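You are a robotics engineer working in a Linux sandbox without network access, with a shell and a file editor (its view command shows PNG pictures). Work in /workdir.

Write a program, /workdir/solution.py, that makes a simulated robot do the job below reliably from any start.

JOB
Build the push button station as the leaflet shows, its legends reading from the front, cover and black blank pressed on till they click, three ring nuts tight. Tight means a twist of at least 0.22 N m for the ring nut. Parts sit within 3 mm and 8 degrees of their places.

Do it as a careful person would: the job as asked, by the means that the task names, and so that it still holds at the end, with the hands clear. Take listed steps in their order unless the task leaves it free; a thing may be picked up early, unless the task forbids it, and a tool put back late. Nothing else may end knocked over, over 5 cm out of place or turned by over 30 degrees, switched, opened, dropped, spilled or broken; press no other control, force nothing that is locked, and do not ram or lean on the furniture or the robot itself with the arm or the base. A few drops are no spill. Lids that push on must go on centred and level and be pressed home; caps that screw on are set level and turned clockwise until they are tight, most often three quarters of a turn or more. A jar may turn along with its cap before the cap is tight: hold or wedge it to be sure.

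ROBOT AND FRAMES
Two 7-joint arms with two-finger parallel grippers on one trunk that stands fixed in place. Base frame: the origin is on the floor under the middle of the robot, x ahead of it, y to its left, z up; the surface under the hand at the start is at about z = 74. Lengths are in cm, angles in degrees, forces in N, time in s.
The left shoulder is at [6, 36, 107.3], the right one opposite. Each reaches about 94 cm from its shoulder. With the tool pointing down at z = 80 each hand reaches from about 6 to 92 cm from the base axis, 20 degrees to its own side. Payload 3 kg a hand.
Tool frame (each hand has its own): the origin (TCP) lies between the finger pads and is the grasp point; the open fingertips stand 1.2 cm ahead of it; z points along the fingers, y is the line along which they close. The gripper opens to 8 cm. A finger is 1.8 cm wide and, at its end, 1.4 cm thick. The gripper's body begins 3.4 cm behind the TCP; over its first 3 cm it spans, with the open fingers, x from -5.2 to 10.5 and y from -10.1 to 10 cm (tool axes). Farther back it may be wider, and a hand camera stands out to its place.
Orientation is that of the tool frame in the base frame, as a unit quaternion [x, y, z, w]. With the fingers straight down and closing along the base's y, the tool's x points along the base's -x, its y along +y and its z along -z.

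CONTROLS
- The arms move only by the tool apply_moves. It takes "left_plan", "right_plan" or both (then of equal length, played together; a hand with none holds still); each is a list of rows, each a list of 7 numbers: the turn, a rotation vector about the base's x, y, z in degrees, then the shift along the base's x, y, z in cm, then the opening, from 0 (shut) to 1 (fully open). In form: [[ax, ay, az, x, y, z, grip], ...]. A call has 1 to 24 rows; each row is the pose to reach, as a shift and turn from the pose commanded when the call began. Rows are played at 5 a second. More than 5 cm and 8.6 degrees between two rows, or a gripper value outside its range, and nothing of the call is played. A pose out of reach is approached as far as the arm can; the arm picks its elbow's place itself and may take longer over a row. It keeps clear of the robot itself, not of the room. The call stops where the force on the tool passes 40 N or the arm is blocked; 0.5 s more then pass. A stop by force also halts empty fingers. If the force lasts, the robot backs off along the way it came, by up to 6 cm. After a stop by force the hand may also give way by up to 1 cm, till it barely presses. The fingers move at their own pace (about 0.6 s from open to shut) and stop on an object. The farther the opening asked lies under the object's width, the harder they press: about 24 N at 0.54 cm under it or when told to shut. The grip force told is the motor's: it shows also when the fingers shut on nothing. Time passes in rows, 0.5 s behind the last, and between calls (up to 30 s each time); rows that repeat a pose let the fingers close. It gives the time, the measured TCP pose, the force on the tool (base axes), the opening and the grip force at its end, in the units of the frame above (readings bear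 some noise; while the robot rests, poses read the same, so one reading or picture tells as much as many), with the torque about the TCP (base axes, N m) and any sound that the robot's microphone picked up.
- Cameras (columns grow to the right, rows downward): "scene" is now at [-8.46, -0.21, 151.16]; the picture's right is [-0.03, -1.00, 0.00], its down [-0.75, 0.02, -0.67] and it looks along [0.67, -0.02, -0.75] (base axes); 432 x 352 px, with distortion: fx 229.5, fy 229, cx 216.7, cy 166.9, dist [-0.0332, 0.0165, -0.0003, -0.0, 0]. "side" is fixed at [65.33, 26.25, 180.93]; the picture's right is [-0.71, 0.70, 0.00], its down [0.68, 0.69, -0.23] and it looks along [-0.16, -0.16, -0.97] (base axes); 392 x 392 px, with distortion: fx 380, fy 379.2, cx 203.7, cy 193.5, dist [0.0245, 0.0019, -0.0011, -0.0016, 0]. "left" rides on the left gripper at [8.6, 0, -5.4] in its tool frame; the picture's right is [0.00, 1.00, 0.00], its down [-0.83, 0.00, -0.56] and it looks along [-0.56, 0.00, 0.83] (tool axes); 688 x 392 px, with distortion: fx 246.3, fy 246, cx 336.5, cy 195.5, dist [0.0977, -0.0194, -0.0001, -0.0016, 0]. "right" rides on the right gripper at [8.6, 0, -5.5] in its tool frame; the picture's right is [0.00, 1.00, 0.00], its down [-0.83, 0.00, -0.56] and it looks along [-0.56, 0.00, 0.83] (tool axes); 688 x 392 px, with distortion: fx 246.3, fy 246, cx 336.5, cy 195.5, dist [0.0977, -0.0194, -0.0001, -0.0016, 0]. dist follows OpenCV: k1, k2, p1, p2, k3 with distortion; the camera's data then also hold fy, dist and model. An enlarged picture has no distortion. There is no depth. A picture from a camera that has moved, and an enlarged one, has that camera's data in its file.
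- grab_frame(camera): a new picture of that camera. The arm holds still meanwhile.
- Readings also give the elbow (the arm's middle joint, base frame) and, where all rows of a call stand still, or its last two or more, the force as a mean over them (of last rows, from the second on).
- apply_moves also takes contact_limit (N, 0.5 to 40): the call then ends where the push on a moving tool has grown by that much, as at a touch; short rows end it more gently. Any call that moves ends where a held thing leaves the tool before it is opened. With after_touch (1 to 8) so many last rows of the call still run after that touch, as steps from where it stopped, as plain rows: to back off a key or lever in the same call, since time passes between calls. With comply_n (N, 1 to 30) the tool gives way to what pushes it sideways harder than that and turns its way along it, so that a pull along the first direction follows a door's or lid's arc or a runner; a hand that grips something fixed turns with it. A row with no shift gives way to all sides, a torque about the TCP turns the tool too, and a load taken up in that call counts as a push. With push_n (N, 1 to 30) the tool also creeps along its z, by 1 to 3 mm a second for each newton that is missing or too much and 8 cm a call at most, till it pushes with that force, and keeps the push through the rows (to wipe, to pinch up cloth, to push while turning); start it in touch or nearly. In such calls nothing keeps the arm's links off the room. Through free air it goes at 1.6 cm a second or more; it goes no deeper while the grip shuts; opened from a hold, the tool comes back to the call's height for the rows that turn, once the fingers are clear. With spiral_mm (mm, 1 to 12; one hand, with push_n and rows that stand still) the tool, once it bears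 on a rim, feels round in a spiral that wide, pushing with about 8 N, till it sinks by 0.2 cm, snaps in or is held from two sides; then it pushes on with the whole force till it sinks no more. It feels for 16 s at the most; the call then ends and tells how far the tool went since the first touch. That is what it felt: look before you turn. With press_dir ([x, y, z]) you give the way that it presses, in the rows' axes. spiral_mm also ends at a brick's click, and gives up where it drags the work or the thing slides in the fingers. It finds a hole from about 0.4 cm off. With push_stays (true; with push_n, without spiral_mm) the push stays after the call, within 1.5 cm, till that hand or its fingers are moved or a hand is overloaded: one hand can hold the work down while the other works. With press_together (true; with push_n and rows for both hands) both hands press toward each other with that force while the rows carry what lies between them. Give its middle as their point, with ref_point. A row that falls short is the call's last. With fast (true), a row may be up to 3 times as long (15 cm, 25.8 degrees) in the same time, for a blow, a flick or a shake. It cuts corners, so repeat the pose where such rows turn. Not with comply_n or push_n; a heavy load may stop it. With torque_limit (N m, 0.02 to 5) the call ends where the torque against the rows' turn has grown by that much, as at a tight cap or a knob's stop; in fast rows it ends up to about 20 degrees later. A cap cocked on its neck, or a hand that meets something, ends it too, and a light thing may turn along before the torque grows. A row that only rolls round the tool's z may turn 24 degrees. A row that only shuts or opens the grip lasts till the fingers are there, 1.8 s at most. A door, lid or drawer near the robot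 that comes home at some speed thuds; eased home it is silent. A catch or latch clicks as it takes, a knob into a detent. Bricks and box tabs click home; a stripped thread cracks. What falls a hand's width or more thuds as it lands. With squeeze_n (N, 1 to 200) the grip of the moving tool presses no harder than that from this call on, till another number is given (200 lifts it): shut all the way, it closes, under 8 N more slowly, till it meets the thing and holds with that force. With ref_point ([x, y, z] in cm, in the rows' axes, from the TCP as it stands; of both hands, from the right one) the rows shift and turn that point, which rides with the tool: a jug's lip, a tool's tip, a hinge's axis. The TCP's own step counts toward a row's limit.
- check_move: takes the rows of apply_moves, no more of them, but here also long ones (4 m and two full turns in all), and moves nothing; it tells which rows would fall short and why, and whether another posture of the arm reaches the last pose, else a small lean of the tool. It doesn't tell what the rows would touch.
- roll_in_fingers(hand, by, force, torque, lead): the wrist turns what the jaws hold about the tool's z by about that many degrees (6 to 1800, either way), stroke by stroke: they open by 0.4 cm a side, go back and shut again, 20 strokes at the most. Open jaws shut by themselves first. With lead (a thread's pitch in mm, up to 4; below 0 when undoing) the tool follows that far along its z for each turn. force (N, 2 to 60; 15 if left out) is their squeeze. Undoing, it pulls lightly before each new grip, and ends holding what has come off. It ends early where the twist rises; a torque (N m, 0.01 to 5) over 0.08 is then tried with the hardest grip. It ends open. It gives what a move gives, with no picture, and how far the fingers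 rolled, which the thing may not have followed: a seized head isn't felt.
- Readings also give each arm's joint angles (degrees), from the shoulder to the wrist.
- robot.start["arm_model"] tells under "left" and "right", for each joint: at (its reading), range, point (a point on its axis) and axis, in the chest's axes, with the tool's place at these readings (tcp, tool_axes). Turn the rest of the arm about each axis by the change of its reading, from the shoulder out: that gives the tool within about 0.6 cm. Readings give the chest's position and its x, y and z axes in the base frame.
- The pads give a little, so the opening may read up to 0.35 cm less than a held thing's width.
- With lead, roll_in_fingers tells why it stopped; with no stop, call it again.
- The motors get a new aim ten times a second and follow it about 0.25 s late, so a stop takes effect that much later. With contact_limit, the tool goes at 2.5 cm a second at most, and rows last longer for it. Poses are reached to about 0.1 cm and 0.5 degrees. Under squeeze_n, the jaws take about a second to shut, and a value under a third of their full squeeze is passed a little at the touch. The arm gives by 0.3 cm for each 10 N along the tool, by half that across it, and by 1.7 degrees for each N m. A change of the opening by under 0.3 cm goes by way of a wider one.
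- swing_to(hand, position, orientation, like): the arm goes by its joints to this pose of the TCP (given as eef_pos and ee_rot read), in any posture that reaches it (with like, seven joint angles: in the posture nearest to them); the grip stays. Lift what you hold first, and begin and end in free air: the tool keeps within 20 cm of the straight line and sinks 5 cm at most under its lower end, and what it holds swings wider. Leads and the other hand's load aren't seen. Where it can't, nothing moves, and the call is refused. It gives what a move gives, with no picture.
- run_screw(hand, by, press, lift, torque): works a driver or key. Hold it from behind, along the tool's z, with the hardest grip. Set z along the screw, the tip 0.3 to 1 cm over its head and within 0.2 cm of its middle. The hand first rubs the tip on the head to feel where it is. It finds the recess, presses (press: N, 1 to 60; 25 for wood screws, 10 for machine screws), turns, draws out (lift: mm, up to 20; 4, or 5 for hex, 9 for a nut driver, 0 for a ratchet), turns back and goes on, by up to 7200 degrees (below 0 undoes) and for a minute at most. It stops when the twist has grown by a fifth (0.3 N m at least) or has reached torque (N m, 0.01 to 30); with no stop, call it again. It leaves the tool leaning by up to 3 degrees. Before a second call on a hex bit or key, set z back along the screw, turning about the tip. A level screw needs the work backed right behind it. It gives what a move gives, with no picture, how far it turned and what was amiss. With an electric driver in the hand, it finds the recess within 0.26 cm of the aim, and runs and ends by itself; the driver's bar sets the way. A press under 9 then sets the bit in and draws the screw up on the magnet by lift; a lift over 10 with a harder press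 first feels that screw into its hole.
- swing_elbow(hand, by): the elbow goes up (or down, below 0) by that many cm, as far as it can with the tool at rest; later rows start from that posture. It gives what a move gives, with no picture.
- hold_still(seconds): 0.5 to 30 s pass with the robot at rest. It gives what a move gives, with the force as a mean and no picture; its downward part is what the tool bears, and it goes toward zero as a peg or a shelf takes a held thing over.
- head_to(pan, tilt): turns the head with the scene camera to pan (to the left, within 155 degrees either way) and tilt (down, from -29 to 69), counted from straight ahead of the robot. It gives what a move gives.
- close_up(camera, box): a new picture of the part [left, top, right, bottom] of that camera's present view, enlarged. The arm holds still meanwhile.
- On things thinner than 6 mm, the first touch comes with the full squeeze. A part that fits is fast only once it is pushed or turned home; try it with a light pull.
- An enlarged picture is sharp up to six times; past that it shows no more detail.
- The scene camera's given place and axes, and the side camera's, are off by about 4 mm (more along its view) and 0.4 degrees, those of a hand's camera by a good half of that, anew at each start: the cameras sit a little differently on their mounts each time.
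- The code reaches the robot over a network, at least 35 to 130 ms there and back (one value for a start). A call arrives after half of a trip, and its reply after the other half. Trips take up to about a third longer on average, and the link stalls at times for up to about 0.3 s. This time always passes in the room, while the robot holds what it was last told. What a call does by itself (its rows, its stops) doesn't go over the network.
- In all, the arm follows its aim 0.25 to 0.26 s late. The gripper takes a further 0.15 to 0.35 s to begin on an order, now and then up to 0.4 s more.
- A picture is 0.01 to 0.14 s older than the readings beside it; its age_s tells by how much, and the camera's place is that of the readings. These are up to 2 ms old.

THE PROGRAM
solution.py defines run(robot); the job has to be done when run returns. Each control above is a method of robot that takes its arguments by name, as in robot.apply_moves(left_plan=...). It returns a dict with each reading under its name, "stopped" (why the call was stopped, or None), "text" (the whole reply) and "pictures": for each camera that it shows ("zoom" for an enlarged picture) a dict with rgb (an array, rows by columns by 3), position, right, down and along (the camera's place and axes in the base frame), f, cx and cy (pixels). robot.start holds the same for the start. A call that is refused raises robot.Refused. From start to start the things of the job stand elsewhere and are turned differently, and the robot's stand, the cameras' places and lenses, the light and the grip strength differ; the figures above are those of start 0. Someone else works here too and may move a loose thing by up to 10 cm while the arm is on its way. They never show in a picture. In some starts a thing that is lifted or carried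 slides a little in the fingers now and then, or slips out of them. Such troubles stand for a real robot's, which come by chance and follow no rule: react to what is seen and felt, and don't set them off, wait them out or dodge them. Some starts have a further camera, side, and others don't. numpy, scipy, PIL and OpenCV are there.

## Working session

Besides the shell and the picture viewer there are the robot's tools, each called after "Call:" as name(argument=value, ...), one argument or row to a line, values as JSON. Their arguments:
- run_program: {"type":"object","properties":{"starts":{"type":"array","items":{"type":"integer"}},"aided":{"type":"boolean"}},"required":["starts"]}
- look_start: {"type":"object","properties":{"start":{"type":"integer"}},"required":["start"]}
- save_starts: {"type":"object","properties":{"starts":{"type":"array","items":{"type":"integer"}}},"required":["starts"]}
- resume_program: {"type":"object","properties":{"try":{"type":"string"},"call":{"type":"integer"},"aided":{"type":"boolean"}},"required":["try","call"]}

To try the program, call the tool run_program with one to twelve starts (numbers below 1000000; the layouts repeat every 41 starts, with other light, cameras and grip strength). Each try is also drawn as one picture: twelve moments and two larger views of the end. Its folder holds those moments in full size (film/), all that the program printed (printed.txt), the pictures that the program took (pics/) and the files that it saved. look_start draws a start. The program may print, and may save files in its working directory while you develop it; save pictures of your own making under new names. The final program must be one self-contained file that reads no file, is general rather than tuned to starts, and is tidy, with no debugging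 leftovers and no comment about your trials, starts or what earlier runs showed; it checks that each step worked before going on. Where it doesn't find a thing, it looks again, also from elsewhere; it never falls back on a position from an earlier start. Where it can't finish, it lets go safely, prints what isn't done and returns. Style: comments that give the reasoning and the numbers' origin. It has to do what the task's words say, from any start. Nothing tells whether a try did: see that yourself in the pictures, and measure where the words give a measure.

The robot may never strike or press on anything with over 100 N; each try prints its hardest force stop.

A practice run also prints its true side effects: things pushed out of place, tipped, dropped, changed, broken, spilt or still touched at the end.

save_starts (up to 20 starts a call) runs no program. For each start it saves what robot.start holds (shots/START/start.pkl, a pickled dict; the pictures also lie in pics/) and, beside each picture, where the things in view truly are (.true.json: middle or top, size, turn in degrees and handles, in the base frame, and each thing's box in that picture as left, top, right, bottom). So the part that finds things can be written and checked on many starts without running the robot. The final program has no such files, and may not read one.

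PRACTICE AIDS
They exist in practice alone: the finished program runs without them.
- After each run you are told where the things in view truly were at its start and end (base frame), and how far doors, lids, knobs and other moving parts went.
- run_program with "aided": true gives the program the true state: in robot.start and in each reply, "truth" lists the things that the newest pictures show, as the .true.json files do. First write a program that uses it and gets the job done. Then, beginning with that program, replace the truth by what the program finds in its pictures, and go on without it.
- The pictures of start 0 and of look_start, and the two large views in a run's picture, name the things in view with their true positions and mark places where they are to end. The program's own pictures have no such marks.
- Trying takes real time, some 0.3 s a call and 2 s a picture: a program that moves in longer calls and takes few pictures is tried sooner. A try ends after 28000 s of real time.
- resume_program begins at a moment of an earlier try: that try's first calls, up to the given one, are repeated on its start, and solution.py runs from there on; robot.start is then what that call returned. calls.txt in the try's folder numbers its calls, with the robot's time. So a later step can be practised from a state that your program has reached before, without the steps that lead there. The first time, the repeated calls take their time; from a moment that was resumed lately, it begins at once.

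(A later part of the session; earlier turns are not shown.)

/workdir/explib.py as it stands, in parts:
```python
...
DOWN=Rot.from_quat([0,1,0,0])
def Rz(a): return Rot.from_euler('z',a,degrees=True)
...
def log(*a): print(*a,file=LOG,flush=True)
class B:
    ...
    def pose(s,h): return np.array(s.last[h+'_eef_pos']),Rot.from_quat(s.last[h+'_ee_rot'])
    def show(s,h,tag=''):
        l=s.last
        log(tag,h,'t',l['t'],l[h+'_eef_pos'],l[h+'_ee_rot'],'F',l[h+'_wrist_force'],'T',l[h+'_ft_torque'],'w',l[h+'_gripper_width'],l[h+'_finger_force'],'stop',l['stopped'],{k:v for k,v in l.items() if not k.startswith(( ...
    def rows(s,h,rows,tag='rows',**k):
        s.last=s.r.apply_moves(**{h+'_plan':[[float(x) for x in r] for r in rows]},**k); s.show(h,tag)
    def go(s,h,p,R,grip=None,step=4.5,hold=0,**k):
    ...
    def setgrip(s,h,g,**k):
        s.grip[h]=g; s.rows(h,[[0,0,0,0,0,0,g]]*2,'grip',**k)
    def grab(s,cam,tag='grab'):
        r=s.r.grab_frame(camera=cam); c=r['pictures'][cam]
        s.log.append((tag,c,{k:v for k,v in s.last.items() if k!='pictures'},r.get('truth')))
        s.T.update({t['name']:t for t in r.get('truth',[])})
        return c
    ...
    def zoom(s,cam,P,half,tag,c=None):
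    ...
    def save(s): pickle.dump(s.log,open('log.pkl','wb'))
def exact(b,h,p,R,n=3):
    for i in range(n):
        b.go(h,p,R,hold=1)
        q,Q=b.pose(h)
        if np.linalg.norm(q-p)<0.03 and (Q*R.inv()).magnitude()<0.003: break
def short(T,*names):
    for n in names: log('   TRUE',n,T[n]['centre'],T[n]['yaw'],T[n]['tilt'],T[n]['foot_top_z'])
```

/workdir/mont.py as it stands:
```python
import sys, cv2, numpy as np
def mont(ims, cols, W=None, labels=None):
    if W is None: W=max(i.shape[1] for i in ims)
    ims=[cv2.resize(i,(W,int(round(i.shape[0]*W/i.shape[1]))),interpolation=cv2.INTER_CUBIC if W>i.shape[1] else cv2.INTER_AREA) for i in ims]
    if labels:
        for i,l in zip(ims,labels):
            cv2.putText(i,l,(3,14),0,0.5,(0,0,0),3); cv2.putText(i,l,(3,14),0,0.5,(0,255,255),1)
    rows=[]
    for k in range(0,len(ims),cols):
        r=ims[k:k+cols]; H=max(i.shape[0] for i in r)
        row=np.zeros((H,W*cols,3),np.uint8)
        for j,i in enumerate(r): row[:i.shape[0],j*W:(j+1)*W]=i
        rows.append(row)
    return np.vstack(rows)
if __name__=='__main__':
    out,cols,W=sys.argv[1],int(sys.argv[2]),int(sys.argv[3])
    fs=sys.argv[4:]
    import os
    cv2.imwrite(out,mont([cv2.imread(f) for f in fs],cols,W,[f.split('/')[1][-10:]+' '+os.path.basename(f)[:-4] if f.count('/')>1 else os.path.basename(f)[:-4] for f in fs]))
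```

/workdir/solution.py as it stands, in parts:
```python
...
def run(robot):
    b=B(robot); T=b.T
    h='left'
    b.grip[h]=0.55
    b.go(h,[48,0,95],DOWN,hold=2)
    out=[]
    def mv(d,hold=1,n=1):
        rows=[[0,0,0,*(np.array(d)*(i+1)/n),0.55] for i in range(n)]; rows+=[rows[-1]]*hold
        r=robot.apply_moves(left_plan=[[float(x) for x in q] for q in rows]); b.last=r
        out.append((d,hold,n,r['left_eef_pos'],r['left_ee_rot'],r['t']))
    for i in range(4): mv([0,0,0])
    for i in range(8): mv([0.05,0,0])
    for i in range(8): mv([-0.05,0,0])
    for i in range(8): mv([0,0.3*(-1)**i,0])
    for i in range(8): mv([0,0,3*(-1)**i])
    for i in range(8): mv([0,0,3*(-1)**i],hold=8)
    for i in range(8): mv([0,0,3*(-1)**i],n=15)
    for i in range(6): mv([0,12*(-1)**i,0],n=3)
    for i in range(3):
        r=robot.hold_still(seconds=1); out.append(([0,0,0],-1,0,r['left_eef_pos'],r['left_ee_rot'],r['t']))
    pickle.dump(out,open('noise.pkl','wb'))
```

```bash
cd /workdir; d=$(ls -d runs/007*); python3 - $d <<'EOF'
import pickle,sys,numpy as np
o=pickle.load(open(sys.argv[1]+'/noise.pkl','rb'))
c=np.array(o[0][3],float); last=None
for d,hold,n,p,q,t in o:
    c=c+d
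    k=(tuple(np.abs(d)),hold,n)
    if k!=last: print('\n',k,end=': '); last=k
    e=np.round((np.array(p)-c)*100).astype(int); print(*e,sep=',',end=' (%d,%d,%d) | '%tuple(np.round(np.array(q)[[0,2,3]]*1000)))
EOF
```

```text
 ((np.int64(0), np.int64(0), np.int64(0)), 1, 1): 0,0,0 (2,-1,-2) | 0,0,0 (2,-1,-2) | 0,0,0 (2,-1,-2) | 0,0,0 (2,-1,-2) | 
 ((np.float64(0.05), np.float64(0.0), np.float64(0.0)), 1, 1): -5,0,0 (2,-1,-2) | 2,10,11 (2,-1,-2) | -3,9,10 (2,-1,-2) | -8,9,10 (2,-1,-2) | -3,10,12 (2,-1,-2) | -8,10,13 (2,-1,-2) | -1,21,10 (2,-1,-2) | -6,20,10 (2,-1,-2) | -1,20,10 (2,-1,-2) | 5,18,22 (2,-1,-2) | -3,19,10 (2,-1,-2) | 3,20,11 (2,-1,-2) | -1,18,13 (2,-1,-2) | -8,20,14 (2,-1,-2) | -3,20,13 (2,-1,-2) | -6,20,13 (2,-1,-2) | 
 ((np.float64(0.0), np.float64(0.3), np.float64(0.0)), 1, 1): -5,18,12 (2,-1,-2) | -7,11,14 (2,0,-2) | -4,9,12 (2,-1,-2) | -6,14,12 (2,-1,-2) | -2,14,16 (2,-1,-2) | -8,13,12 (2,-1,-2) | -7,10,12 (2,-1,-2) | -8,7,13 (2,-1,-2) | 
 ((np.int64(0), np.int64(0), np.int64(3)), 1, 1): -6,25,22 (2,-1,-2) | -18,25,18 (2,-1,-2) | -11,20,13 (2,-1,-2) | 4,25,9 (2,-1,-2) | -7,29,1 (2,-1,-2) | -2,28,8 (2,-1,-2) | -8,23,21 (2,-1,-2) | -3,11,21 (2,-1,-2) | 
 ((np.int64(0), np.int64(0), np.int64(3)), 8, 1): -10,20,27 (2,-1,-2) | -18,19,33 (2,-1,-2) | -11,4,30 (2,-1,-2) | -21,-6,38 (2,-1,-2) | -22,5,27 (2,-1,-2) | -10,6,16 (2,-1,-2) | -10,7,19 (2,-1,-2) | -8,11,15 (2,-1,-2) | 
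 ((np.int64(0), np.int64(0), np.int64(3)), 1, 15): -5,13,16 (2,-1,-2) | -1,22,13 (2,-1,-2) | -4,9,21 (2,0,-2) | -4,8,22 (2,-1,-2) | -9,22,17 (2,-1,-2) | -13,8,19 (2,-1,-2) | -2,18,25 (2,-1,-2) | -7,13,21 (2,-1,-2) | 
 ((np.int64(0), np.int64(12), np.int64(0)), 1, 3): -21,31,16 (2,-1,-2) | -7,20,10 (2,0,-2) | 22,22,13 (2,-1,-2) | 5,4,27 (2,0,-2) | -1,24,28 (2,-1,-2) | -5,5,23 (2,0,-2) | 
 ((np.int64(0), np.int64(0), np.int64(0)), -1, 0): -4,7,23 (2,-1,-2) | -4,7,23 (2,-1,-2) | -4,7,23 (2,-1,-2) | 
```

```bash
cd /workdir; python3 - <<'EOF'
s=open('explib.py').read()
s=s.replace("""    for i in range(n):
        b.go(h,p,R,hold=1)
        q,Q=b.pose(h)
        if np.linalg.norm(q-p)<0.03 and (Q*R.inv()).magnitude()<0.003: break""","""    for i in range(6):
        q,Q=b.pose(h)
        ok=(Q*R.inv()).magnitude()<0.006
        if np.linalg.norm(q-p)<0.07 and ok: break
        b.quiet=True
        b.go(h,p,Q if ok else R,hold=1)
    b.quiet=False; b.show(h,'exact%d %s'%(i,np.round(p,2)))""")
s=s.replace("        l=s.last\n        log(tag","        l=s.last\n        if getattr(s,'quiet',0): return\n        log(tag")
s=s.replace("'stop',l['stopped'],{k:v","'stop',l['stopped'],{k:v")
open('explib.py','w').write(s)
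EOF
cat > exp5.py <<'EOF'
def run(robot):
    b=B(robot); T=b.T
    h='left'
    R=Rz(90)*DOWN
    g=np.array([59.8,-8,77.1])
    b.go(h,g+[0,0,12],R,grip=1)
    exact(b,h,g+[0,0,3],R)
    b.go(h,g,b.pose(h)[1],contact_limit=5)
    b.setgrip(h,0)
    b.go(h,g+[0,0,10],b.pose(h)[1])
    b.grab(h); short(T,'station cover')
    t=np.array([48,-8,80.1])
    b.go(h,t+[0,0,7],R)
    exact(b,h,t+[0,0,4],R)
    b.grab(h); short(T,'station cover')
    b.go(h,t-[0,0,.5],b.pose(h)[1],step=0.3,contact_limit=5)
    b.grab(h); short(T,'station cover')
    for f in (5,10,20,30):
        b.rows(h,[[0,0,0,0,0,0,0]]*8,'push %d'%f,push_n=f)
        log(b.last['text'][:300].split('left_eef')[0], b.last['text'].split('head pan')[1])
        b.grab(h); short(T,'station cover')
    b.setgrip(h,1)
    b.go(h,t+[0,0,12],R)
    b.grab(h); short(T,'station cover')
    b.save()
EOF
cat explib.py exp5.py > solution.py
```

```text
(no output)
```

Call:
resume_program(
  try="006_start2",
  call=55,
  aided=true,
)

```text
start 2: the program ran to its end; ended at 97 s after 27 calls; force stops 0; side effects: none; picture: runs/008_start2/film.png
truly, at the start (base frame, cm): white button operator middle [34.0, -9.3, 78.3], turned 158.0 degrees; white legend plate middle [39.0, -33.0, 75.9], turned -90.0 degrees; green button operator middle [37.5, 14.3, 78.3], turned 52.0 degrees; green legend plate middle [39.0, -40.0, 75.9], turned -90.0 degrees; red button operator middle [54.6, 25.1, 78.3], turned -167.0 degrees; red legend plate middle [39.0, -26.0, 75.9], turned -90.0 degrees; station cover middle [59.8, -8.0, 76.5], turned -90.0 degrees; ring nut middle [50.0, -27.5, 75.4], turned -90.0 degrees; ring nut middle [55.0, -33.7, 75.4], turned -90.0 degrees; ring nut middle [48.7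, -41.1, 75.4], turned -166.0 degrees; black hole blank middle [58.7, 12.4, 75.7], turned -7.0 degrees; station box middle [48.0, -7.0, 76.8], turned -90.0 degrees; green kit board middle [49.0, -8.0, 75.0], turned -90.0 degrees; leaflet middle [85.4, -11.4, 87.3], turned -84.0 degrees; blue work shirt middle [61.7, -57.7, 78.4]
truly, at the end (base frame, cm): white button operator middle [47.6, 1.8, 78.9], turned -179.0 degrees; white legend plate middle [39.0, -33.0, 75.9], turned -90.0 degrees; green button operator middle [47.6, -4.7, 78.9], turned 90.0 degrees; green legend plate middle [39.0, -40.0, 75.9], turned -90.0 degrees; red button operator middle [47.6, -11.3, 78.9], turned -180.0 degrees; red legend plate middle [39.0, -26.0, 75.9], turned -90.0 degrees; station cover middle [48.0, -8.0, 79.2], turned -90.0 degrees; ring nut middle [50.0, -27.5, 75.4], turned -90.0 degrees; ring nut middle [55.0, -33.7, 75.4], turned -90.0 degrees; ring nut middle [48.7, -41.1, 75.4], turned -166.0 degrees; black hole blank middle [58.7, 12.4, 75.7], turned -7.0 degrees; station box middle [48.0, -7.0, 76.8], turned -90.0 degrees; green kit board middle [49.0, -8.0, 75.0], turned -90.0 degrees; blue work shirt middle [61.7, -57.7, 78.4]; leaflet middle [85.4, -11.4, 87.3], turned -84.0 degrees
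```

```bash
cd /workdir; d=$(ls -d runs/008*); grep -v "times;" $d/log.txt | grep -v '^$' | cut -c1-400 ; tail -2 $d/calls.txt; python3 mont.py tmp/m.png 3 560 $(ls $d/pics/*_left.png | sed -n '2p;4p;9p')
```

```text
go [59.8 -8.  89.1] left t 67.1 [59.73, -7.77, 89.19] [-0.706, 0.708, 0.0, -0.002] F [-0.3, 0.0, -0.6] T [0.01, -0.01, 0.03] w 7.98 0.2 stop None {}
exact3 [59.8 -8.  80.1] left t 70.4 [59.81, -8.04, 80.15] [0.708, -0.706, 0.0, 0.001] F [0.1, 0.1, -0.2] T [-0.02, -0.01, -0.01] w 7.98 0.0 stop None {}
go [59.8 -8.  77.1] left t 72.2 [59.81, -7.97, 76.99] [0.708, -0.706, 0.0, 0.001] F [1.3, -0.3, -0.1] T [-0.01, 0.0, 0.02] w 7.98 0.1 stop None {}
grip left t 74.1 [59.8, -7.97, 76.99] [0.708, -0.706, 0.0, 0.001] F [1.2, 0.0, 0.2] T [0.02, 0.07, -0.03] w 5.58 20.1 stop None {}
go [59.8 -8.  87.1] left t 75.3 [59.77, -8.06, 87.26] [0.708, -0.706, 0.0, 0.001] F [-0.2, -0.2, -2.5] T [-0.01, 0.02, 0.0] w 5.58 20.0 stop None {}
   TRUE station cover [59.8, -8.1, 86.8] -90.0 0 [86.0, 87.6]
go [48.  -8.  87.1] left t 76.5 [48.18, -8.1, 86.95] [0.708, -0.706, 0.0, -0.004] F [0.0, -0.2, -2.7] T [-0.01, 0.05, -0.01] w 5.58 19.9 stop None {}
exact4 [48.  -8.  84.1] left t 80.6 [47.99, -7.99, 84.07] [-0.706, 0.708, 0.002, -0.001] F [-0.1, 0.4, -2.6] T [0.02, 0.01, 0.02] w 5.58 20.3 stop None {}
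   TRUE station cover [48.0, -8.0, 83.6] -90.0 0 [82.7, 84.5]
go [48.  -8.  79.6] left t 84.5 [48.03, -7.96, 79.94] [-0.707, 0.708, 0.001, -0.001] F [0.8, 0.3, -1.2] T [-0.07, -0.04, 0.03] w 5.58 19.8 stop stopped in row 15 (left hand): the force on the tool changed by as much as was asked; the commanded pose now lies on the row's line, as far along as the tool got {'stopped in row 15 (left hand)': "the force on the tool changed by as much as was asked; the 
   TRUE station cover [48.0, -8.0, 79.5] -90.0 1 [78.4, 80.6]
push 5 left t 86.8 [48.04, -7.98, 79.9] [-0.707, 0.708, 0.002, -0.003] F [-1.7, 1.1, 5.5] T [-0.05, 0.14, 0.02] w 5.58 20.4 stop None {}
t: 86.8
 , tilt: [-3.6, 51.6]
   TRUE station cover [48.0, -8.0, 79.4] -90.0 1 [78.3, 80.5]
push 10 left t 89.1 [48.04, -7.99, 79.89] [-0.706, 0.708, 0.002, -0.004] F [-1.5, 2.2, 7.9] T [-0.02, 0.23, -0.02] w 5.58 19.4 stop None {}
t: 89.1
 , tilt: [-3.6, 51.6]
   TRUE station cover [48.0, -8.0, 79.4] -90.0 1 [78.3, 80.5]
push 20 left t 91.4 [48.03, -7.99, 79.89] [-0.706, 0.708, 0.004, -0.006] F [-4.2, 5.3, 18.3] T [0.06, 0.48, -0.05] w 5.58 20.1 stop None {}
t: 91.4
 , tilt: [-3.6, 51.6]
   TRUE station cover [48.0, -8.0, 79.4] -90.0 1 [78.3, 80.5]
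push 30 left t 93.6 [48.04, -8.0, 79.88] [-0.705, 0.709, 0.006, -0.008] F [-6.9, 7.7, 27.9] T [0.07, 0.67, -0.07] w 5.58 19.9 stop None {}
t: 93.6
 , tilt: [-3.6, 51.6]
   TRUE station cover [48.0, -8.0, 79.4] -90.0 1 [78.3, 80.4]
grip left t 95.6 [48.04, -8.0, 79.89] [-0.706, 0.708, 0.004, -0.007] F [0.6, -0.1, -0.6] T [-0.01, 0.0, -0.01] w 8.0 0.0 stop None {}
go [48.  -8.  92.1] left t 96.7 [48.0, -7.9, 90.86] [-0.706, 0.708, -0.002, 0.007] F [-0.4, 1.1, 0.5] T [0.0, 0.07, -0.01] w 8.0 0.1 stop None {}
   TRUE station cover [48.0, -8.0, 79.2] -90.0 0 [78.4, 80.1]
81 96.7 s apply_moves
82 96.8 s grab_frame
```

View /workdir/tmp/m.png

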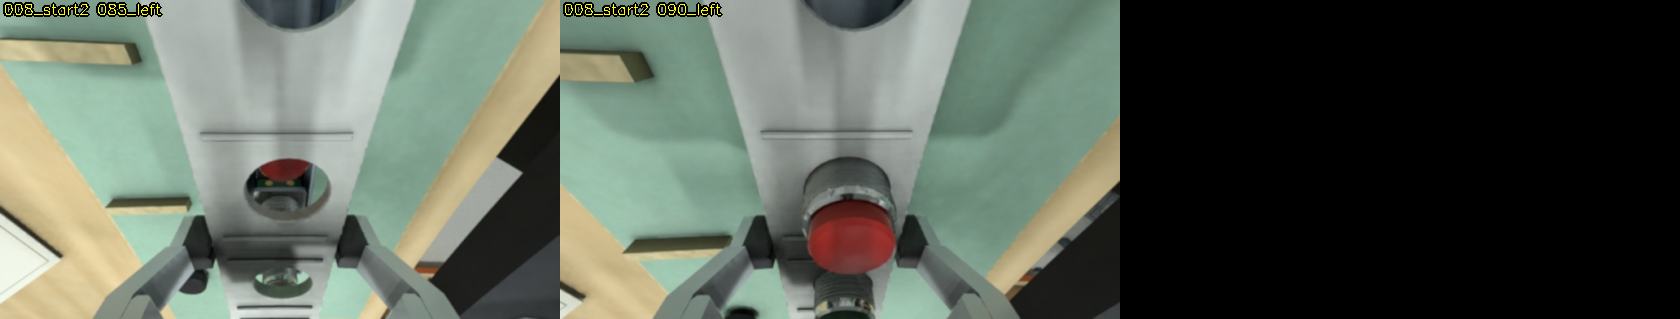

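```bash
cd /workdir; python3 - <<'EOF'
s=open('explib.py').read()
s=s.replace("'stop',l['stopped'],{k:v for k,v in l.items() if not k.startswith(('left','right','chest','head'))","'stop',l['stopped'] and l['stopped'][:75],{k:v for k,v in l.items() if not k.startswith(('left','right','chest','head','stopped'))")
open('explib.py','w').write(s)
EOF
cat > exp6.py <<'EOF'
def run(robot):
    b=B(robot); T=b.T
    h='left'
    R=Rz(90)*DOWN
    t=np.array([48,-8,80.0+1.2])
    b.go(h,t+[0,0,5],R,grip=0,hold=4)
    exact(b,h,t+[0,0,1.5],R)
    b.go(h,t-[0,0,1],b.pose(h)[1],step=0.3,contact_limit=3)
    for f in (5,10,15,20,30):
        b.rows(h,[[0,0,0,0,0,0,0]]*8,'push %d'%f,push_n=f)
        b.grab(h); short(T,'station cover')
    b.go(h,t+[0,0,12],R)
    b.go(h,[45,30,100],DOWN,grip=1)
    h='right'
    g=np.array([39,-33,75.95+0.8])
    b.go(h,g+[0,0,12],DOWN,grip=0.75)
    exact(b,h,g+[0,0,2],DOWN)
    b.go(h,g,b.pose(h)[1],contact_limit=5)
    b.setgrip(h,0)
    b.go(h,g+[0,0,10],b.pose(h)[1])
    b.zoom(h,b.pose(h)[0]-[0,0,1],4,'held'); short(T,'white legend plate','station cover')
    top=T['station cover']['foot_top_z'][1]-0.2
    t=np.array([47.6+0.6,1.75,top+0.15+0.8])
    b.go(h,t+[0,0,7],DOWN)
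    exact(b,h,t+[0,0,3.5],DOWN)
    b.zoom(h,b.pose(h)[0]-[0,0,2],4.5,'held'); short(T,'white legend plate')
    b.go(h,t-[0,0,.3],b.pose(h)[1],step=0.3,contact_limit=3)
    b.zoom(h,b.pose(h)[0]-[0,0,1],4.5,'held'); short(T,'white legend plate')
    b.setgrip(h,0.65)
    b.go(h,t+[0,0,8],DOWN)
    b.zoom(h,t,4.5,'left'); short(T,'white legend plate')
    b.save()
EOF
cat explib.py exp6.py > solution.py
```

```text
(no output)
```

Call:
resume_program(
  try="008_start2",
  call=82,
  aided=true,
)

```text
start 2: the program ran to its end; ended at 143 s after 36 calls; force stops 0; side effects: none; picture: runs/009_start2/film.png
truly, at the start (base frame, cm): white button operator middle [34.0, -9.3, 78.3], turned 158.0 degrees; white legend plate middle [39.0, -33.0, 75.9], turned -90.0 degrees; green button operator middle [37.5, 14.3, 78.3], turned 52.0 degrees; green legend plate middle [39.0, -40.0, 75.9], turned -90.0 degrees; red button operator middle [54.6, 25.1, 78.3], turned -167.0 degrees; red legend plate middle [39.0, -26.0, 75.9], turned -90.0 degrees; station cover middle [59.8, -8.0, 76.5], turned -90.0 degrees; ring nut middle [50.0, -27.5, 75.4], turned -90.0 degrees; ring nut middle [55.0, -33.7, 75.4], turned -90.0 degrees; ring nut middle [48.7, -41.1, 75.4], turned -166.0 degrees; black hole blank middle [58.7, 12.4, 75.7], turned -7.0 degrees; station box middle [48.0, -7.0, 76.8], turned -90.0 degrees; green kit board middle [49.0, -8.0, 75.0], turned -90.0 degrees; leaflet middle [85.4, -11.4, 87.3], turned -84.0 degrees; blue work shirt middle [61.7, -57.7, 78.4]
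truly, at the end (base frame, cm): white button operator middle [47.6, 1.8, 78.9], turned -179.0 degrees; white legend plate middle [48.2, 1.8, 79.9], turned -91.0 degrees; green button operator middle [47.6, -4.7, 78.9], turned 90.0 degrees; green legend plate middle [39.0, -40.0, 75.9], turned -90.0 degrees; red button operator middle [47.7, -11.3, 78.9], turned -180.0 degrees; red legend plate middle [39.0, -26.0, 75.9], turned -90.0 degrees; station cover middle [48.0, -8.0, 79.1], turned -90.0 degrees; ring nut middle [50.0, -27.5, 75.4], turned -90.0 degrees; ring nut middle [55.0, -33.7, 75.4], turned -90.0 degrees; ring nut middle [48.7, -41.1, 75.4], turned -166.0 degrees; black hole blank middle [58.7, 12.4, 75.7], turned -7.0 degrees; station box middle [48.0, -7.0, 76.8], turned -90.0 degrees; green kit board middle [49.0, -8.0, 75.0], turned -90.0 degrees; leaflet middle [85.4, -11.4, 87.3], turned -84.0 degrees
```

```bash
cd /workdir; d=$(ls -d runs/009*); grep -v "times;" $d/log.txt | grep -v '^$' | cut -c1-300 ; tail -1 $d/calls.txt; python3 mont.py tmp/m.png 4 480 $(ls $d/pics/*_zoom.png)
```

```text
go [48.  -8.  86.2] left t 98.9 [47.95, -7.95, 86.2] [-0.707, 0.707, -0.001, -0.003] F [0.7, 0.5, -1.5] T [0.02, -0.01, 0.0] w 0.0 15.4 stop None {}
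exact2 [48.  -8.  82.7] left t 100.8 [47.95, -8.0, 82.73] [0.707, -0.707, -0.001, 0.0] F [-0.2, 0.6, -0.4] T [0.03, -0.02, 0.01] w 0.0 15.2 stop None {}
go [48.  -8.  80.2] left t 102.9 [48.03, -8.06, 81.29] [0.707, -0.707, -0.002, -0.001] F [0.0, -1.1, 0.4] T [0.01, 0.01, 0.0] w 0.0 15.9 stop stopped in row 7 (left hand): the force on the tool changed by as much as w {'heard': 'snap'}
push 5 left t 105.1 [48.03, -8.18, 81.18] [-0.707, 0.707, 0.001, 0.0] F [-2.0, 0.5, 5.1] T [-0.01, 0.03, 0.0] w 0.0 15.8 stop None {}
   TRUE station cover [48.0, -8.0, 79.1] -90.0 0 [78.3, 80.0]
push 10 left t 107.4 [48.04, -8.18, 81.17] [-0.706, 0.708, 0.0, -0.001] F [-2.9, 0.6, 10.7] T [-0.06, 0.04, 0.01] w 0.0 15.4 stop None {}
   TRUE station cover [48.0, -8.0, 79.1] -90.0 0 [78.3, 80.0]
push 15 left t 109.7 [48.04, -8.18, 81.17] [-0.706, 0.708, -0.001, -0.002] F [-5.0, 2.3, 15.4] T [-0.08, 0.07, -0.03] w 0.0 15.5 stop None {}
   TRUE station cover [48.0, -8.0, 79.1] -90.0 0 [78.3, 80.0]
push 20 left t 112.0 [48.04, -8.18, 81.17] [-0.706, 0.708, -0.001, -0.002] F [-5.2, 3.6, 19.5] T [-0.1, 0.1, -0.07] w 0.0 15.4 stop None {}
   TRUE station cover [48.0, -8.0, 79.1] -90.0 0 [78.3, 80.0]
push 30 left t 114.4 [48.05, -8.18, 81.16] [-0.707, 0.708, -0.003, -0.003] F [-6.2, 7.4, 29.9] T [-0.13, 0.08, -0.04] w 0.0 15.6 stop None {}
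   TRUE station cover [48.0, -8.0, 79.1] -90.0 0 [78.3, 80.0]
go [48.  -8.  93.2] left t 115.7 [47.84, -8.02, 91.78] [-0.707, 0.707, 0.003, 0.002] F [0.9, 0.5, 0.1] T [-0.01, 0.06, 0.04] w 0.0 16.2 stop None {}
go [ 45  30 100] left t 118.6 [45.0, 30.05, 100.3] [0.003, 1.0, -0.004, 0.004] F [-0.2, -0.8, -0.1] T [-0.02, 0.02, 0.0] w 7.99 0.1 stop None {}
go [ 39.   -33.    88.75] right t 120.6 [38.93, -32.94, 88.74] [-0.001, 1.0, -0.001, 0.0] F [-0.5, -0.2, 0.1] T [-0.03, 0.0, 0.0] w 5.98 0.1 stop None {}
exact4 [ 39.   -33.    78.75] right t 124.9 [38.96, -33.03, 78.71] [-0.001, 1.0, 0.0, 0.0] F [-0.4, 0.2, -0.3] T [0.02, 0.01, 0.0] w 5.98 0.1 stop None {}
go [ 39.   -33.    76.75] right t 126.2 [38.96, -32.96, 76.77] [-0.001, 1.0, 0.0, 0.0] F [0.0, -0.4, 1.1] T [0.0, -0.05, 0.02] w 5.98 0.1 stop None {}
grip right t 128.1 [38.95, -32.98, 76.74] [-0.001, 1.0, 0.0, 0.0] F [-0.4, 0.6, 0.6] T [0.02, -0.02, -0.01] w 4.33 19.9 stop None {}
go [ 39.   -33.    86.75] right t 130.0 [39.21, -32.93, 86.74] [-0.001, 1.0, 0.0, 0.0] F [-0.2, -0.6, 1.1] T [0.01, 0.03, -0.01] w 4.33 20.6 stop None {}
   TRUE white legend plate [39.3, -32.9, 86.0] -90.0 0 [85.8, 86.1]
   TRUE station cover [48.0, -8.0, 79.1] -90.0 0 [78.3, 80.0]
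go [48.2   1.75 87.75] right t 133.0 [48.11, 1.61, 87.8] [0.0, 1.0, 0.0, 0.0] F [-0.4, 0.4, 0.4] T [0.0, -0.01, 0.01] w 4.35 20.0 stop None {}
exact4 [48.2   1.75 84.25] right t 137.7 [48.17, 1.77, 84.27] [-0.001, 1.0, 0.0, 0.0] F [-0.2, -0.1, 0.1] T [-0.01, 0.0, 0.02] w 4.35 19.9 stop None {}
   TRUE white legend plate [48.2, 1.8, 83.5] -90.0 0 [83.3, 83.7]
go [48.2   1.75 80.45] right t 140.2 [48.21, 1.7, 82.27] [-0.001, 1.0, 0.0, 0.0] F [-0.2, -0.3, -0.1] T [0.03, -0.01, 0.01] w 4.35 19.8 stop stopped in row 9 (right hand): the force on the tool changed by as much as  {}
   TRUE white legend plate [48.3, 1.7, 81.5] -90.0 0 [81.3, 81.7]
grip right t 141.7 [48.22, 1.7, 82.27] [-0.001, 1.0, 0.0, 0.0] F [0.6, -0.9, 0.5] T [0.0, 0.02, 0.0] w 5.24 0.1 stop None {}
go [48.2   1.75 88.75] right t 142.6 [48.16, 1.72, 88.76] [0.0, 1.0, 0.0, 0.0] F [0.4, 0.0, -0.5] T [-0.01, 0.02, -0.01] w 5.24 0.0 stop None {}
   TRUE white legend plate [48.2, 1.8, 79.9] -91.0 0 [79.8, 80.1]
118 142.7 s close_up
```

View /workdir/tmp/m.png

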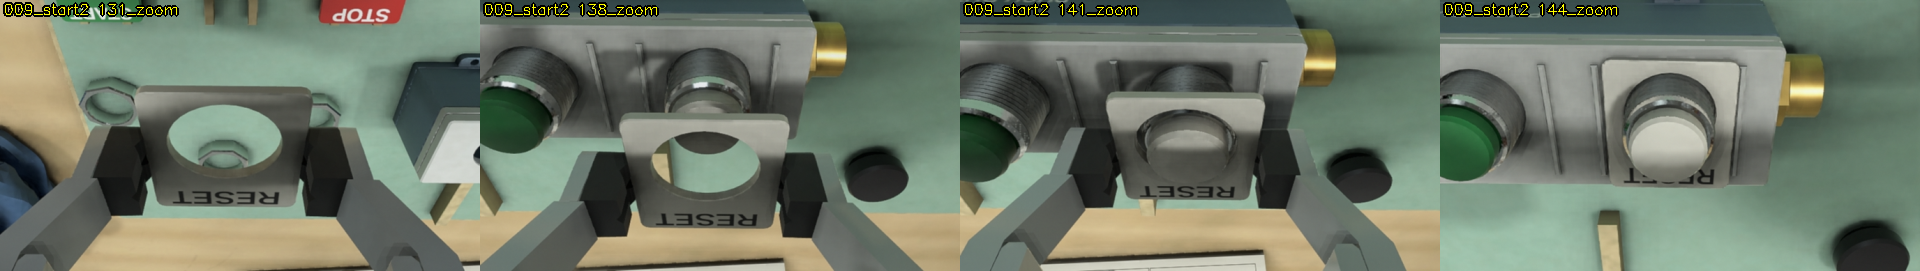

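```bash
cd /workdir; cat > exp7.py <<'EOF'
def nut(b,r,near):
    c=b.grab('right'); t=b.log[-1][3]
    n=min((x for x in t if x['name']=='ring nut'),key=lambda x:np.linalg.norm(np.array(x['centre'][:2])-near[:2]))
    log('   TRUE nut',n, [ (x['name'][:8],x['centre'],x['yaw']) for x in t if 'white' in x['name']])
def run(robot):
    b=B(robot); T=b.T
    h='right'
    g=np.array([50,-27.5,76.3])
    b.go(h,g+[0,0,12],DOWN,grip=0.7)
    exact(b,h,g+[0,0,2],DOWN)
    b.go(h,g,b.pose(h)[1],contact_limit=5)
    b.setgrip(h,0)
    b.go(h,g+[0,0,11],b.pose(h)[1])
    b.zoom(h,b.pose(h)[0]-[0,0,1],3,'held'); nut(b,robot,g)
    t=np.array([47.6,1.77,80.1+1.4])
    b.go(h,t+[0,0,6],DOWN)
    exact(b,h,t+[0,0,2.6],DOWN)
    b.zoom(h,b.pose(h)[0]-[0,0,1.5],3,'held'); nut(b,robot,t)
    b.go(h,t,b.pose(h)[1],step=0.2,contact_limit=3)
    b.zoom(h,b.pose(h)[0]-[0,0,1.5],3,'held'); nut(b,robot,t)
    b.rows(h,[[0,0,0,0,0,0,0]]*5,'spiral',push_n=6,spiral_mm=2)
    log(b.last['text'].split('left_eef')[0])
    b.zoom(h,b.pose(h)[0]-[0,0,1.5],3,'held'); nut(b,robot,t)
    for i in range(4):
        b.last=robot.roll_in_fingers(hand=h,by=360,force=15,torque=0.26,lead=1.5); b.show(h,'roll')
        b.zoom(h,b.pose(h)[0]-[0,0,1.5],3,'held'); nut(b,robot,t)
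    b.save()
EOF
cat explib.py exp7.py > solution.py
```

```text
(no output)
```

Call:
resume_program(
  try="009_start2",
  call=118,
  aided=true,
)

```text
start 2: the program ran to its end; ended at 270 s after 35 calls; force stops 0; side effects: none; picture: runs/010_start2/film.png
truly, at the start (base frame, cm): white button operator middle [34.0, -9.3, 78.3], turned 158.0 degrees; white legend plate middle [39.0, -33.0, 75.9], turned -90.0 degrees; green button operator middle [37.5, 14.3, 78.3], turned 52.0 degrees; green legend plate middle [39.0, -40.0, 75.9], turned -90.0 degrees; red button operator middle [54.6, 25.1, 78.3], turned -167.0 degrees; red legend plate middle [39.0, -26.0, 75.9], turned -90.0 degrees; station cover middle [59.8, -8.0, 76.5], turned -90.0 degrees; ring nut middle [50.0, -27.5, 75.4], turned -90.0 degrees; ring nut middle [55.0, -33.7, 75.4], turned -90.0 degrees; ring nut middle [48.7, -41.1, 75.4], turned -166.0 degrees; black hole blank middle [58.7, 12.4, 75.7], turned -7.0 degrees; station box middle [48.0, -7.0, 76.8], turned -90.0 degrees; green kit board middle [49.0, -8.0, 75.0], turned -90.0 degrees; leaflet middle [85.4, -11.4, 87.3], turned -84.0 degrees; blue work shirt middle [61.7, -57.7, 78.4]
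truly, at the end (base frame, cm): white button operator middle [47.6, 1.7, 79.0], turned 178.0 degrees; white legend plate middle [48.2, 1.7, 79.9], turned -90.0 degrees; green button operator middle [47.6, -4.7, 78.9], turned 90.0 degrees; green legend plate middle [39.0, -40.0, 75.9], turned -90.0 degrees; red button operator middle [47.7, -11.3, 78.9], turned -180.0 degrees; red legend plate middle [39.0, -26.0, 75.9], turned -90.0 degrees; station cover middle [48.0, -8.0, 79.1], turned -90.0 degrees; ring nut middle [47.6, 1.7, 80.6], turned -98.0 degrees; ring nut middle [55.0, -33.7, 75.4], turned -90.0 degrees; ring nut middle [48.7, -41.1, 75.4], turned -166.0 degrees; black hole blank middle [58.7, 12.4, 75.7], turned -7.0 degrees; station box middle [48.0, -7.0, 76.8], turned -90.0 degrees; green kit board middle [49.0, -8.0, 75.0], turned -90.0 degrees; leaflet middle [85.4, -11.4, 87.3], turned -84.0 degrees
```

```bash
cd /workdir; d=$(ls -d runs/010*); grep -v "times;" $d/log.txt | grep -v '^$' | cut -c1-500 | sed 's/.size.: \[3.8, 3.8, 1.0\], //; s/, .box.: \[[0-9, ]*\]//' | tail -n +5; tail -1 $d/calls.txt; python3 mont.py tmp/m.png 4 480 $(ls $d/pics/*_zoom.png)
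```

```text
go [ 50.  -27.5  87.3] right t 153.4 [50.11, -27.74, 87.13] [0.003, 1.0, 0.001, 0.0] F [0.1, -0.1, -0.6] T [0.02, 0.01, 0.0] w 3.73 20.2 stop None {}
   TRUE nut {'name': 'ring nut', 'centre': [50.2, -27.7, 86.2], 'yaw': -90.0, 'tilt': 0, 'foot_top_z': [85.7, 86.7]} [('white bu', [47.6, 1.8, 78.9], -179.0), ('white le', [48.2, 1.7, 79.9], -90.0)]
go [47.6   1.77 87.5 ] right t 156.5 [47.36, 1.97, 87.77] [0.0, 1.0, -0.002, 0.0] F [-0.1, -0.6, -0.8] T [0.02, -0.01, -0.03] w 3.73 19.7 stop None {}
exact2 [47.6   1.77 84.1 ] right t 159.3 [47.57, 1.77, 84.04] [0.0, 1.0, -0.002, 0.0] F [0.0, -0.3, 0.4] T [-0.01, 0.02, 0.05] w 3.73 20.1 stop None {}
   TRUE nut {'name': 'ring nut', 'centre': [47.6, 1.8, 83.1], 'yaw': -90.0, 'tilt': 0, 'foot_top_z': [82.6, 83.6]} [('white bu', [47.6, 1.8, 78.9], -179.0), ('white le', [48.2, 1.7, 79.9], -90.0)]
go [47.6   1.77 81.5 ] right t 161.6 [47.67, 1.84, 82.8] [0.0, 1.0, -0.002, 0.0] F [-0.2, 0.1, 0.5] T [-0.01, 0.02, -0.02] w 3.73 19.7 stop stopped in row 8 (right hand): the force on the tool changed by as much as  {}
   TRUE nut {'name': 'ring nut', 'centre': [47.7, 1.8, 81.9], 'yaw': -90.0, 'tilt': 0, 'foot_top_z': [81.4, 82.4]} [('white bu', [47.6, 1.8, 78.9], -179.0), ('white le', [48.2, 1.7, 79.9], -90.0)]
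spiral right t 165.2 [47.62, 1.75, 81.84] [0.0, 1.0, 0.001, 0.001] F [-0.1, 0.3, 1.0] T [0.03, 0.04, 0.01] w 3.73 19.5 stop stopped in row 5 (right hand): it sank and bears again, or is held from two {'the right tool went since the first touch': [-0.06, -0.09, -0.94]}
t: 165.2
   TRUE nut {'name': 'ring nut', 'centre': [47.7, 1.7, 80.9], 'yaw': -90.0, 'tilt': 0, 'foot_top_z': [80.4, 81.4]} [('white bu', [47.7, 1.7, 78.9], -179.0), ('white le', [48.2, 1.7, 79.9], -90.0)]
roll right t 195.1 [47.63, 1.74, 81.67] [-0.001, 1.0, -0.003, 0.005] F [-0.2, -0.2, 0.2] T [0.0, -0.04, 0.01] w 5.75 0.0 stop None {'fingers rolled': 360.0, 'strokes': 4}
   TRUE nut {'name': 'ring nut', 'centre': [47.6, 1.7, 80.8], 'yaw': -90.0, 'tilt': 0, 'foot_top_z': [80.3, 81.3]} [('white bu', [47.6, 1.7, 78.9], 178.0), ('white le', [48.2, 1.7, 79.9], -90.0)]
roll right t 225.8 [47.56, 1.74, 81.6] [-0.001, 1.0, -0.003, 0.001] F [0.6, -0.1, 0.1] T [-0.04, 0.02, -0.03] w 5.75 0.1 stop None {'fingers rolled': 360.0, 'strokes': 4}
   TRUE nut {'name': 'ring nut', 'centre': [47.6, 1.7, 80.6], 'yaw': -90.0, 'tilt': 0, 'foot_top_z': [80.1, 81.1]} [('white bu', [47.6, 1.7, 78.9], 178.0), ('white le', [48.2, 1.7, 79.9], -90.0)]
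roll right t 256.4 [47.6, 1.74, 81.59] [-0.004, 1.0, -0.007, 0.003] F [-0.2, 0.1, 0.3] T [-0.01, 0.03, -0.02] w 5.75 0.1 stop None {'fingers rolled': 360.0, 'strokes': 4}
   TRUE nut {'name': 'ring nut', 'centre': [47.6, 1.7, 80.6], 'yaw': -89.0, 'tilt': 0, 'foot_top_z': [80.1, 81.1]} [('white bu', [47.6, 1.7, 79.0], 178.0), ('white le', [48.2, 1.7, 79.9], -90.0)]
roll right t 269.7 [47.61, 1.74, 81.59] [0.067, 0.998, -0.005, 0.001] F [1.7, -0.4, -0.4] T [0.05, 0.01, 0.03] w 5.75 0.1 stop the twist at the wrist rose to the torque asked for {'fingers rolled': 2.0, 'strokes': 2}
   TRUE nut {'name': 'ring nut', 'centre': [47.6, 1.7, 80.6], 'yaw': -98.0, 'tilt': 0, 'foot_top_z': [80.1, 81.1]} [('white bu', [47.6, 1.7, 79.0], 178.0), ('white le', [48.2, 1.7, 79.9], -90.0)]
153 269.9 s grab_frame
```

View /workdir/tmp/m.png

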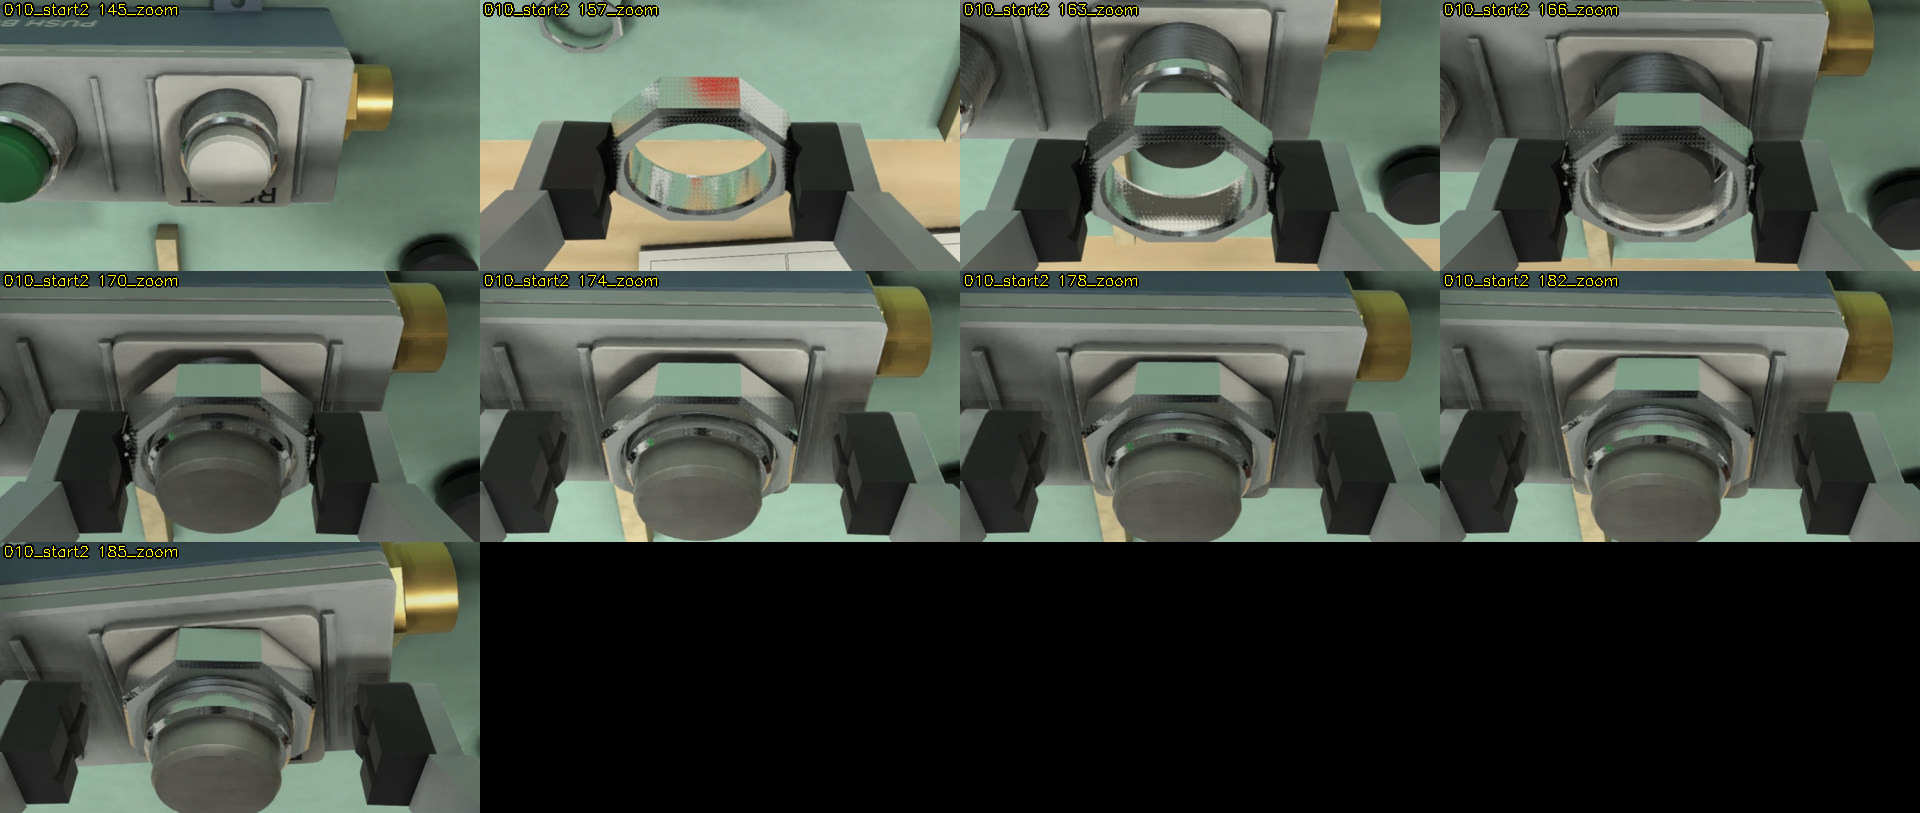

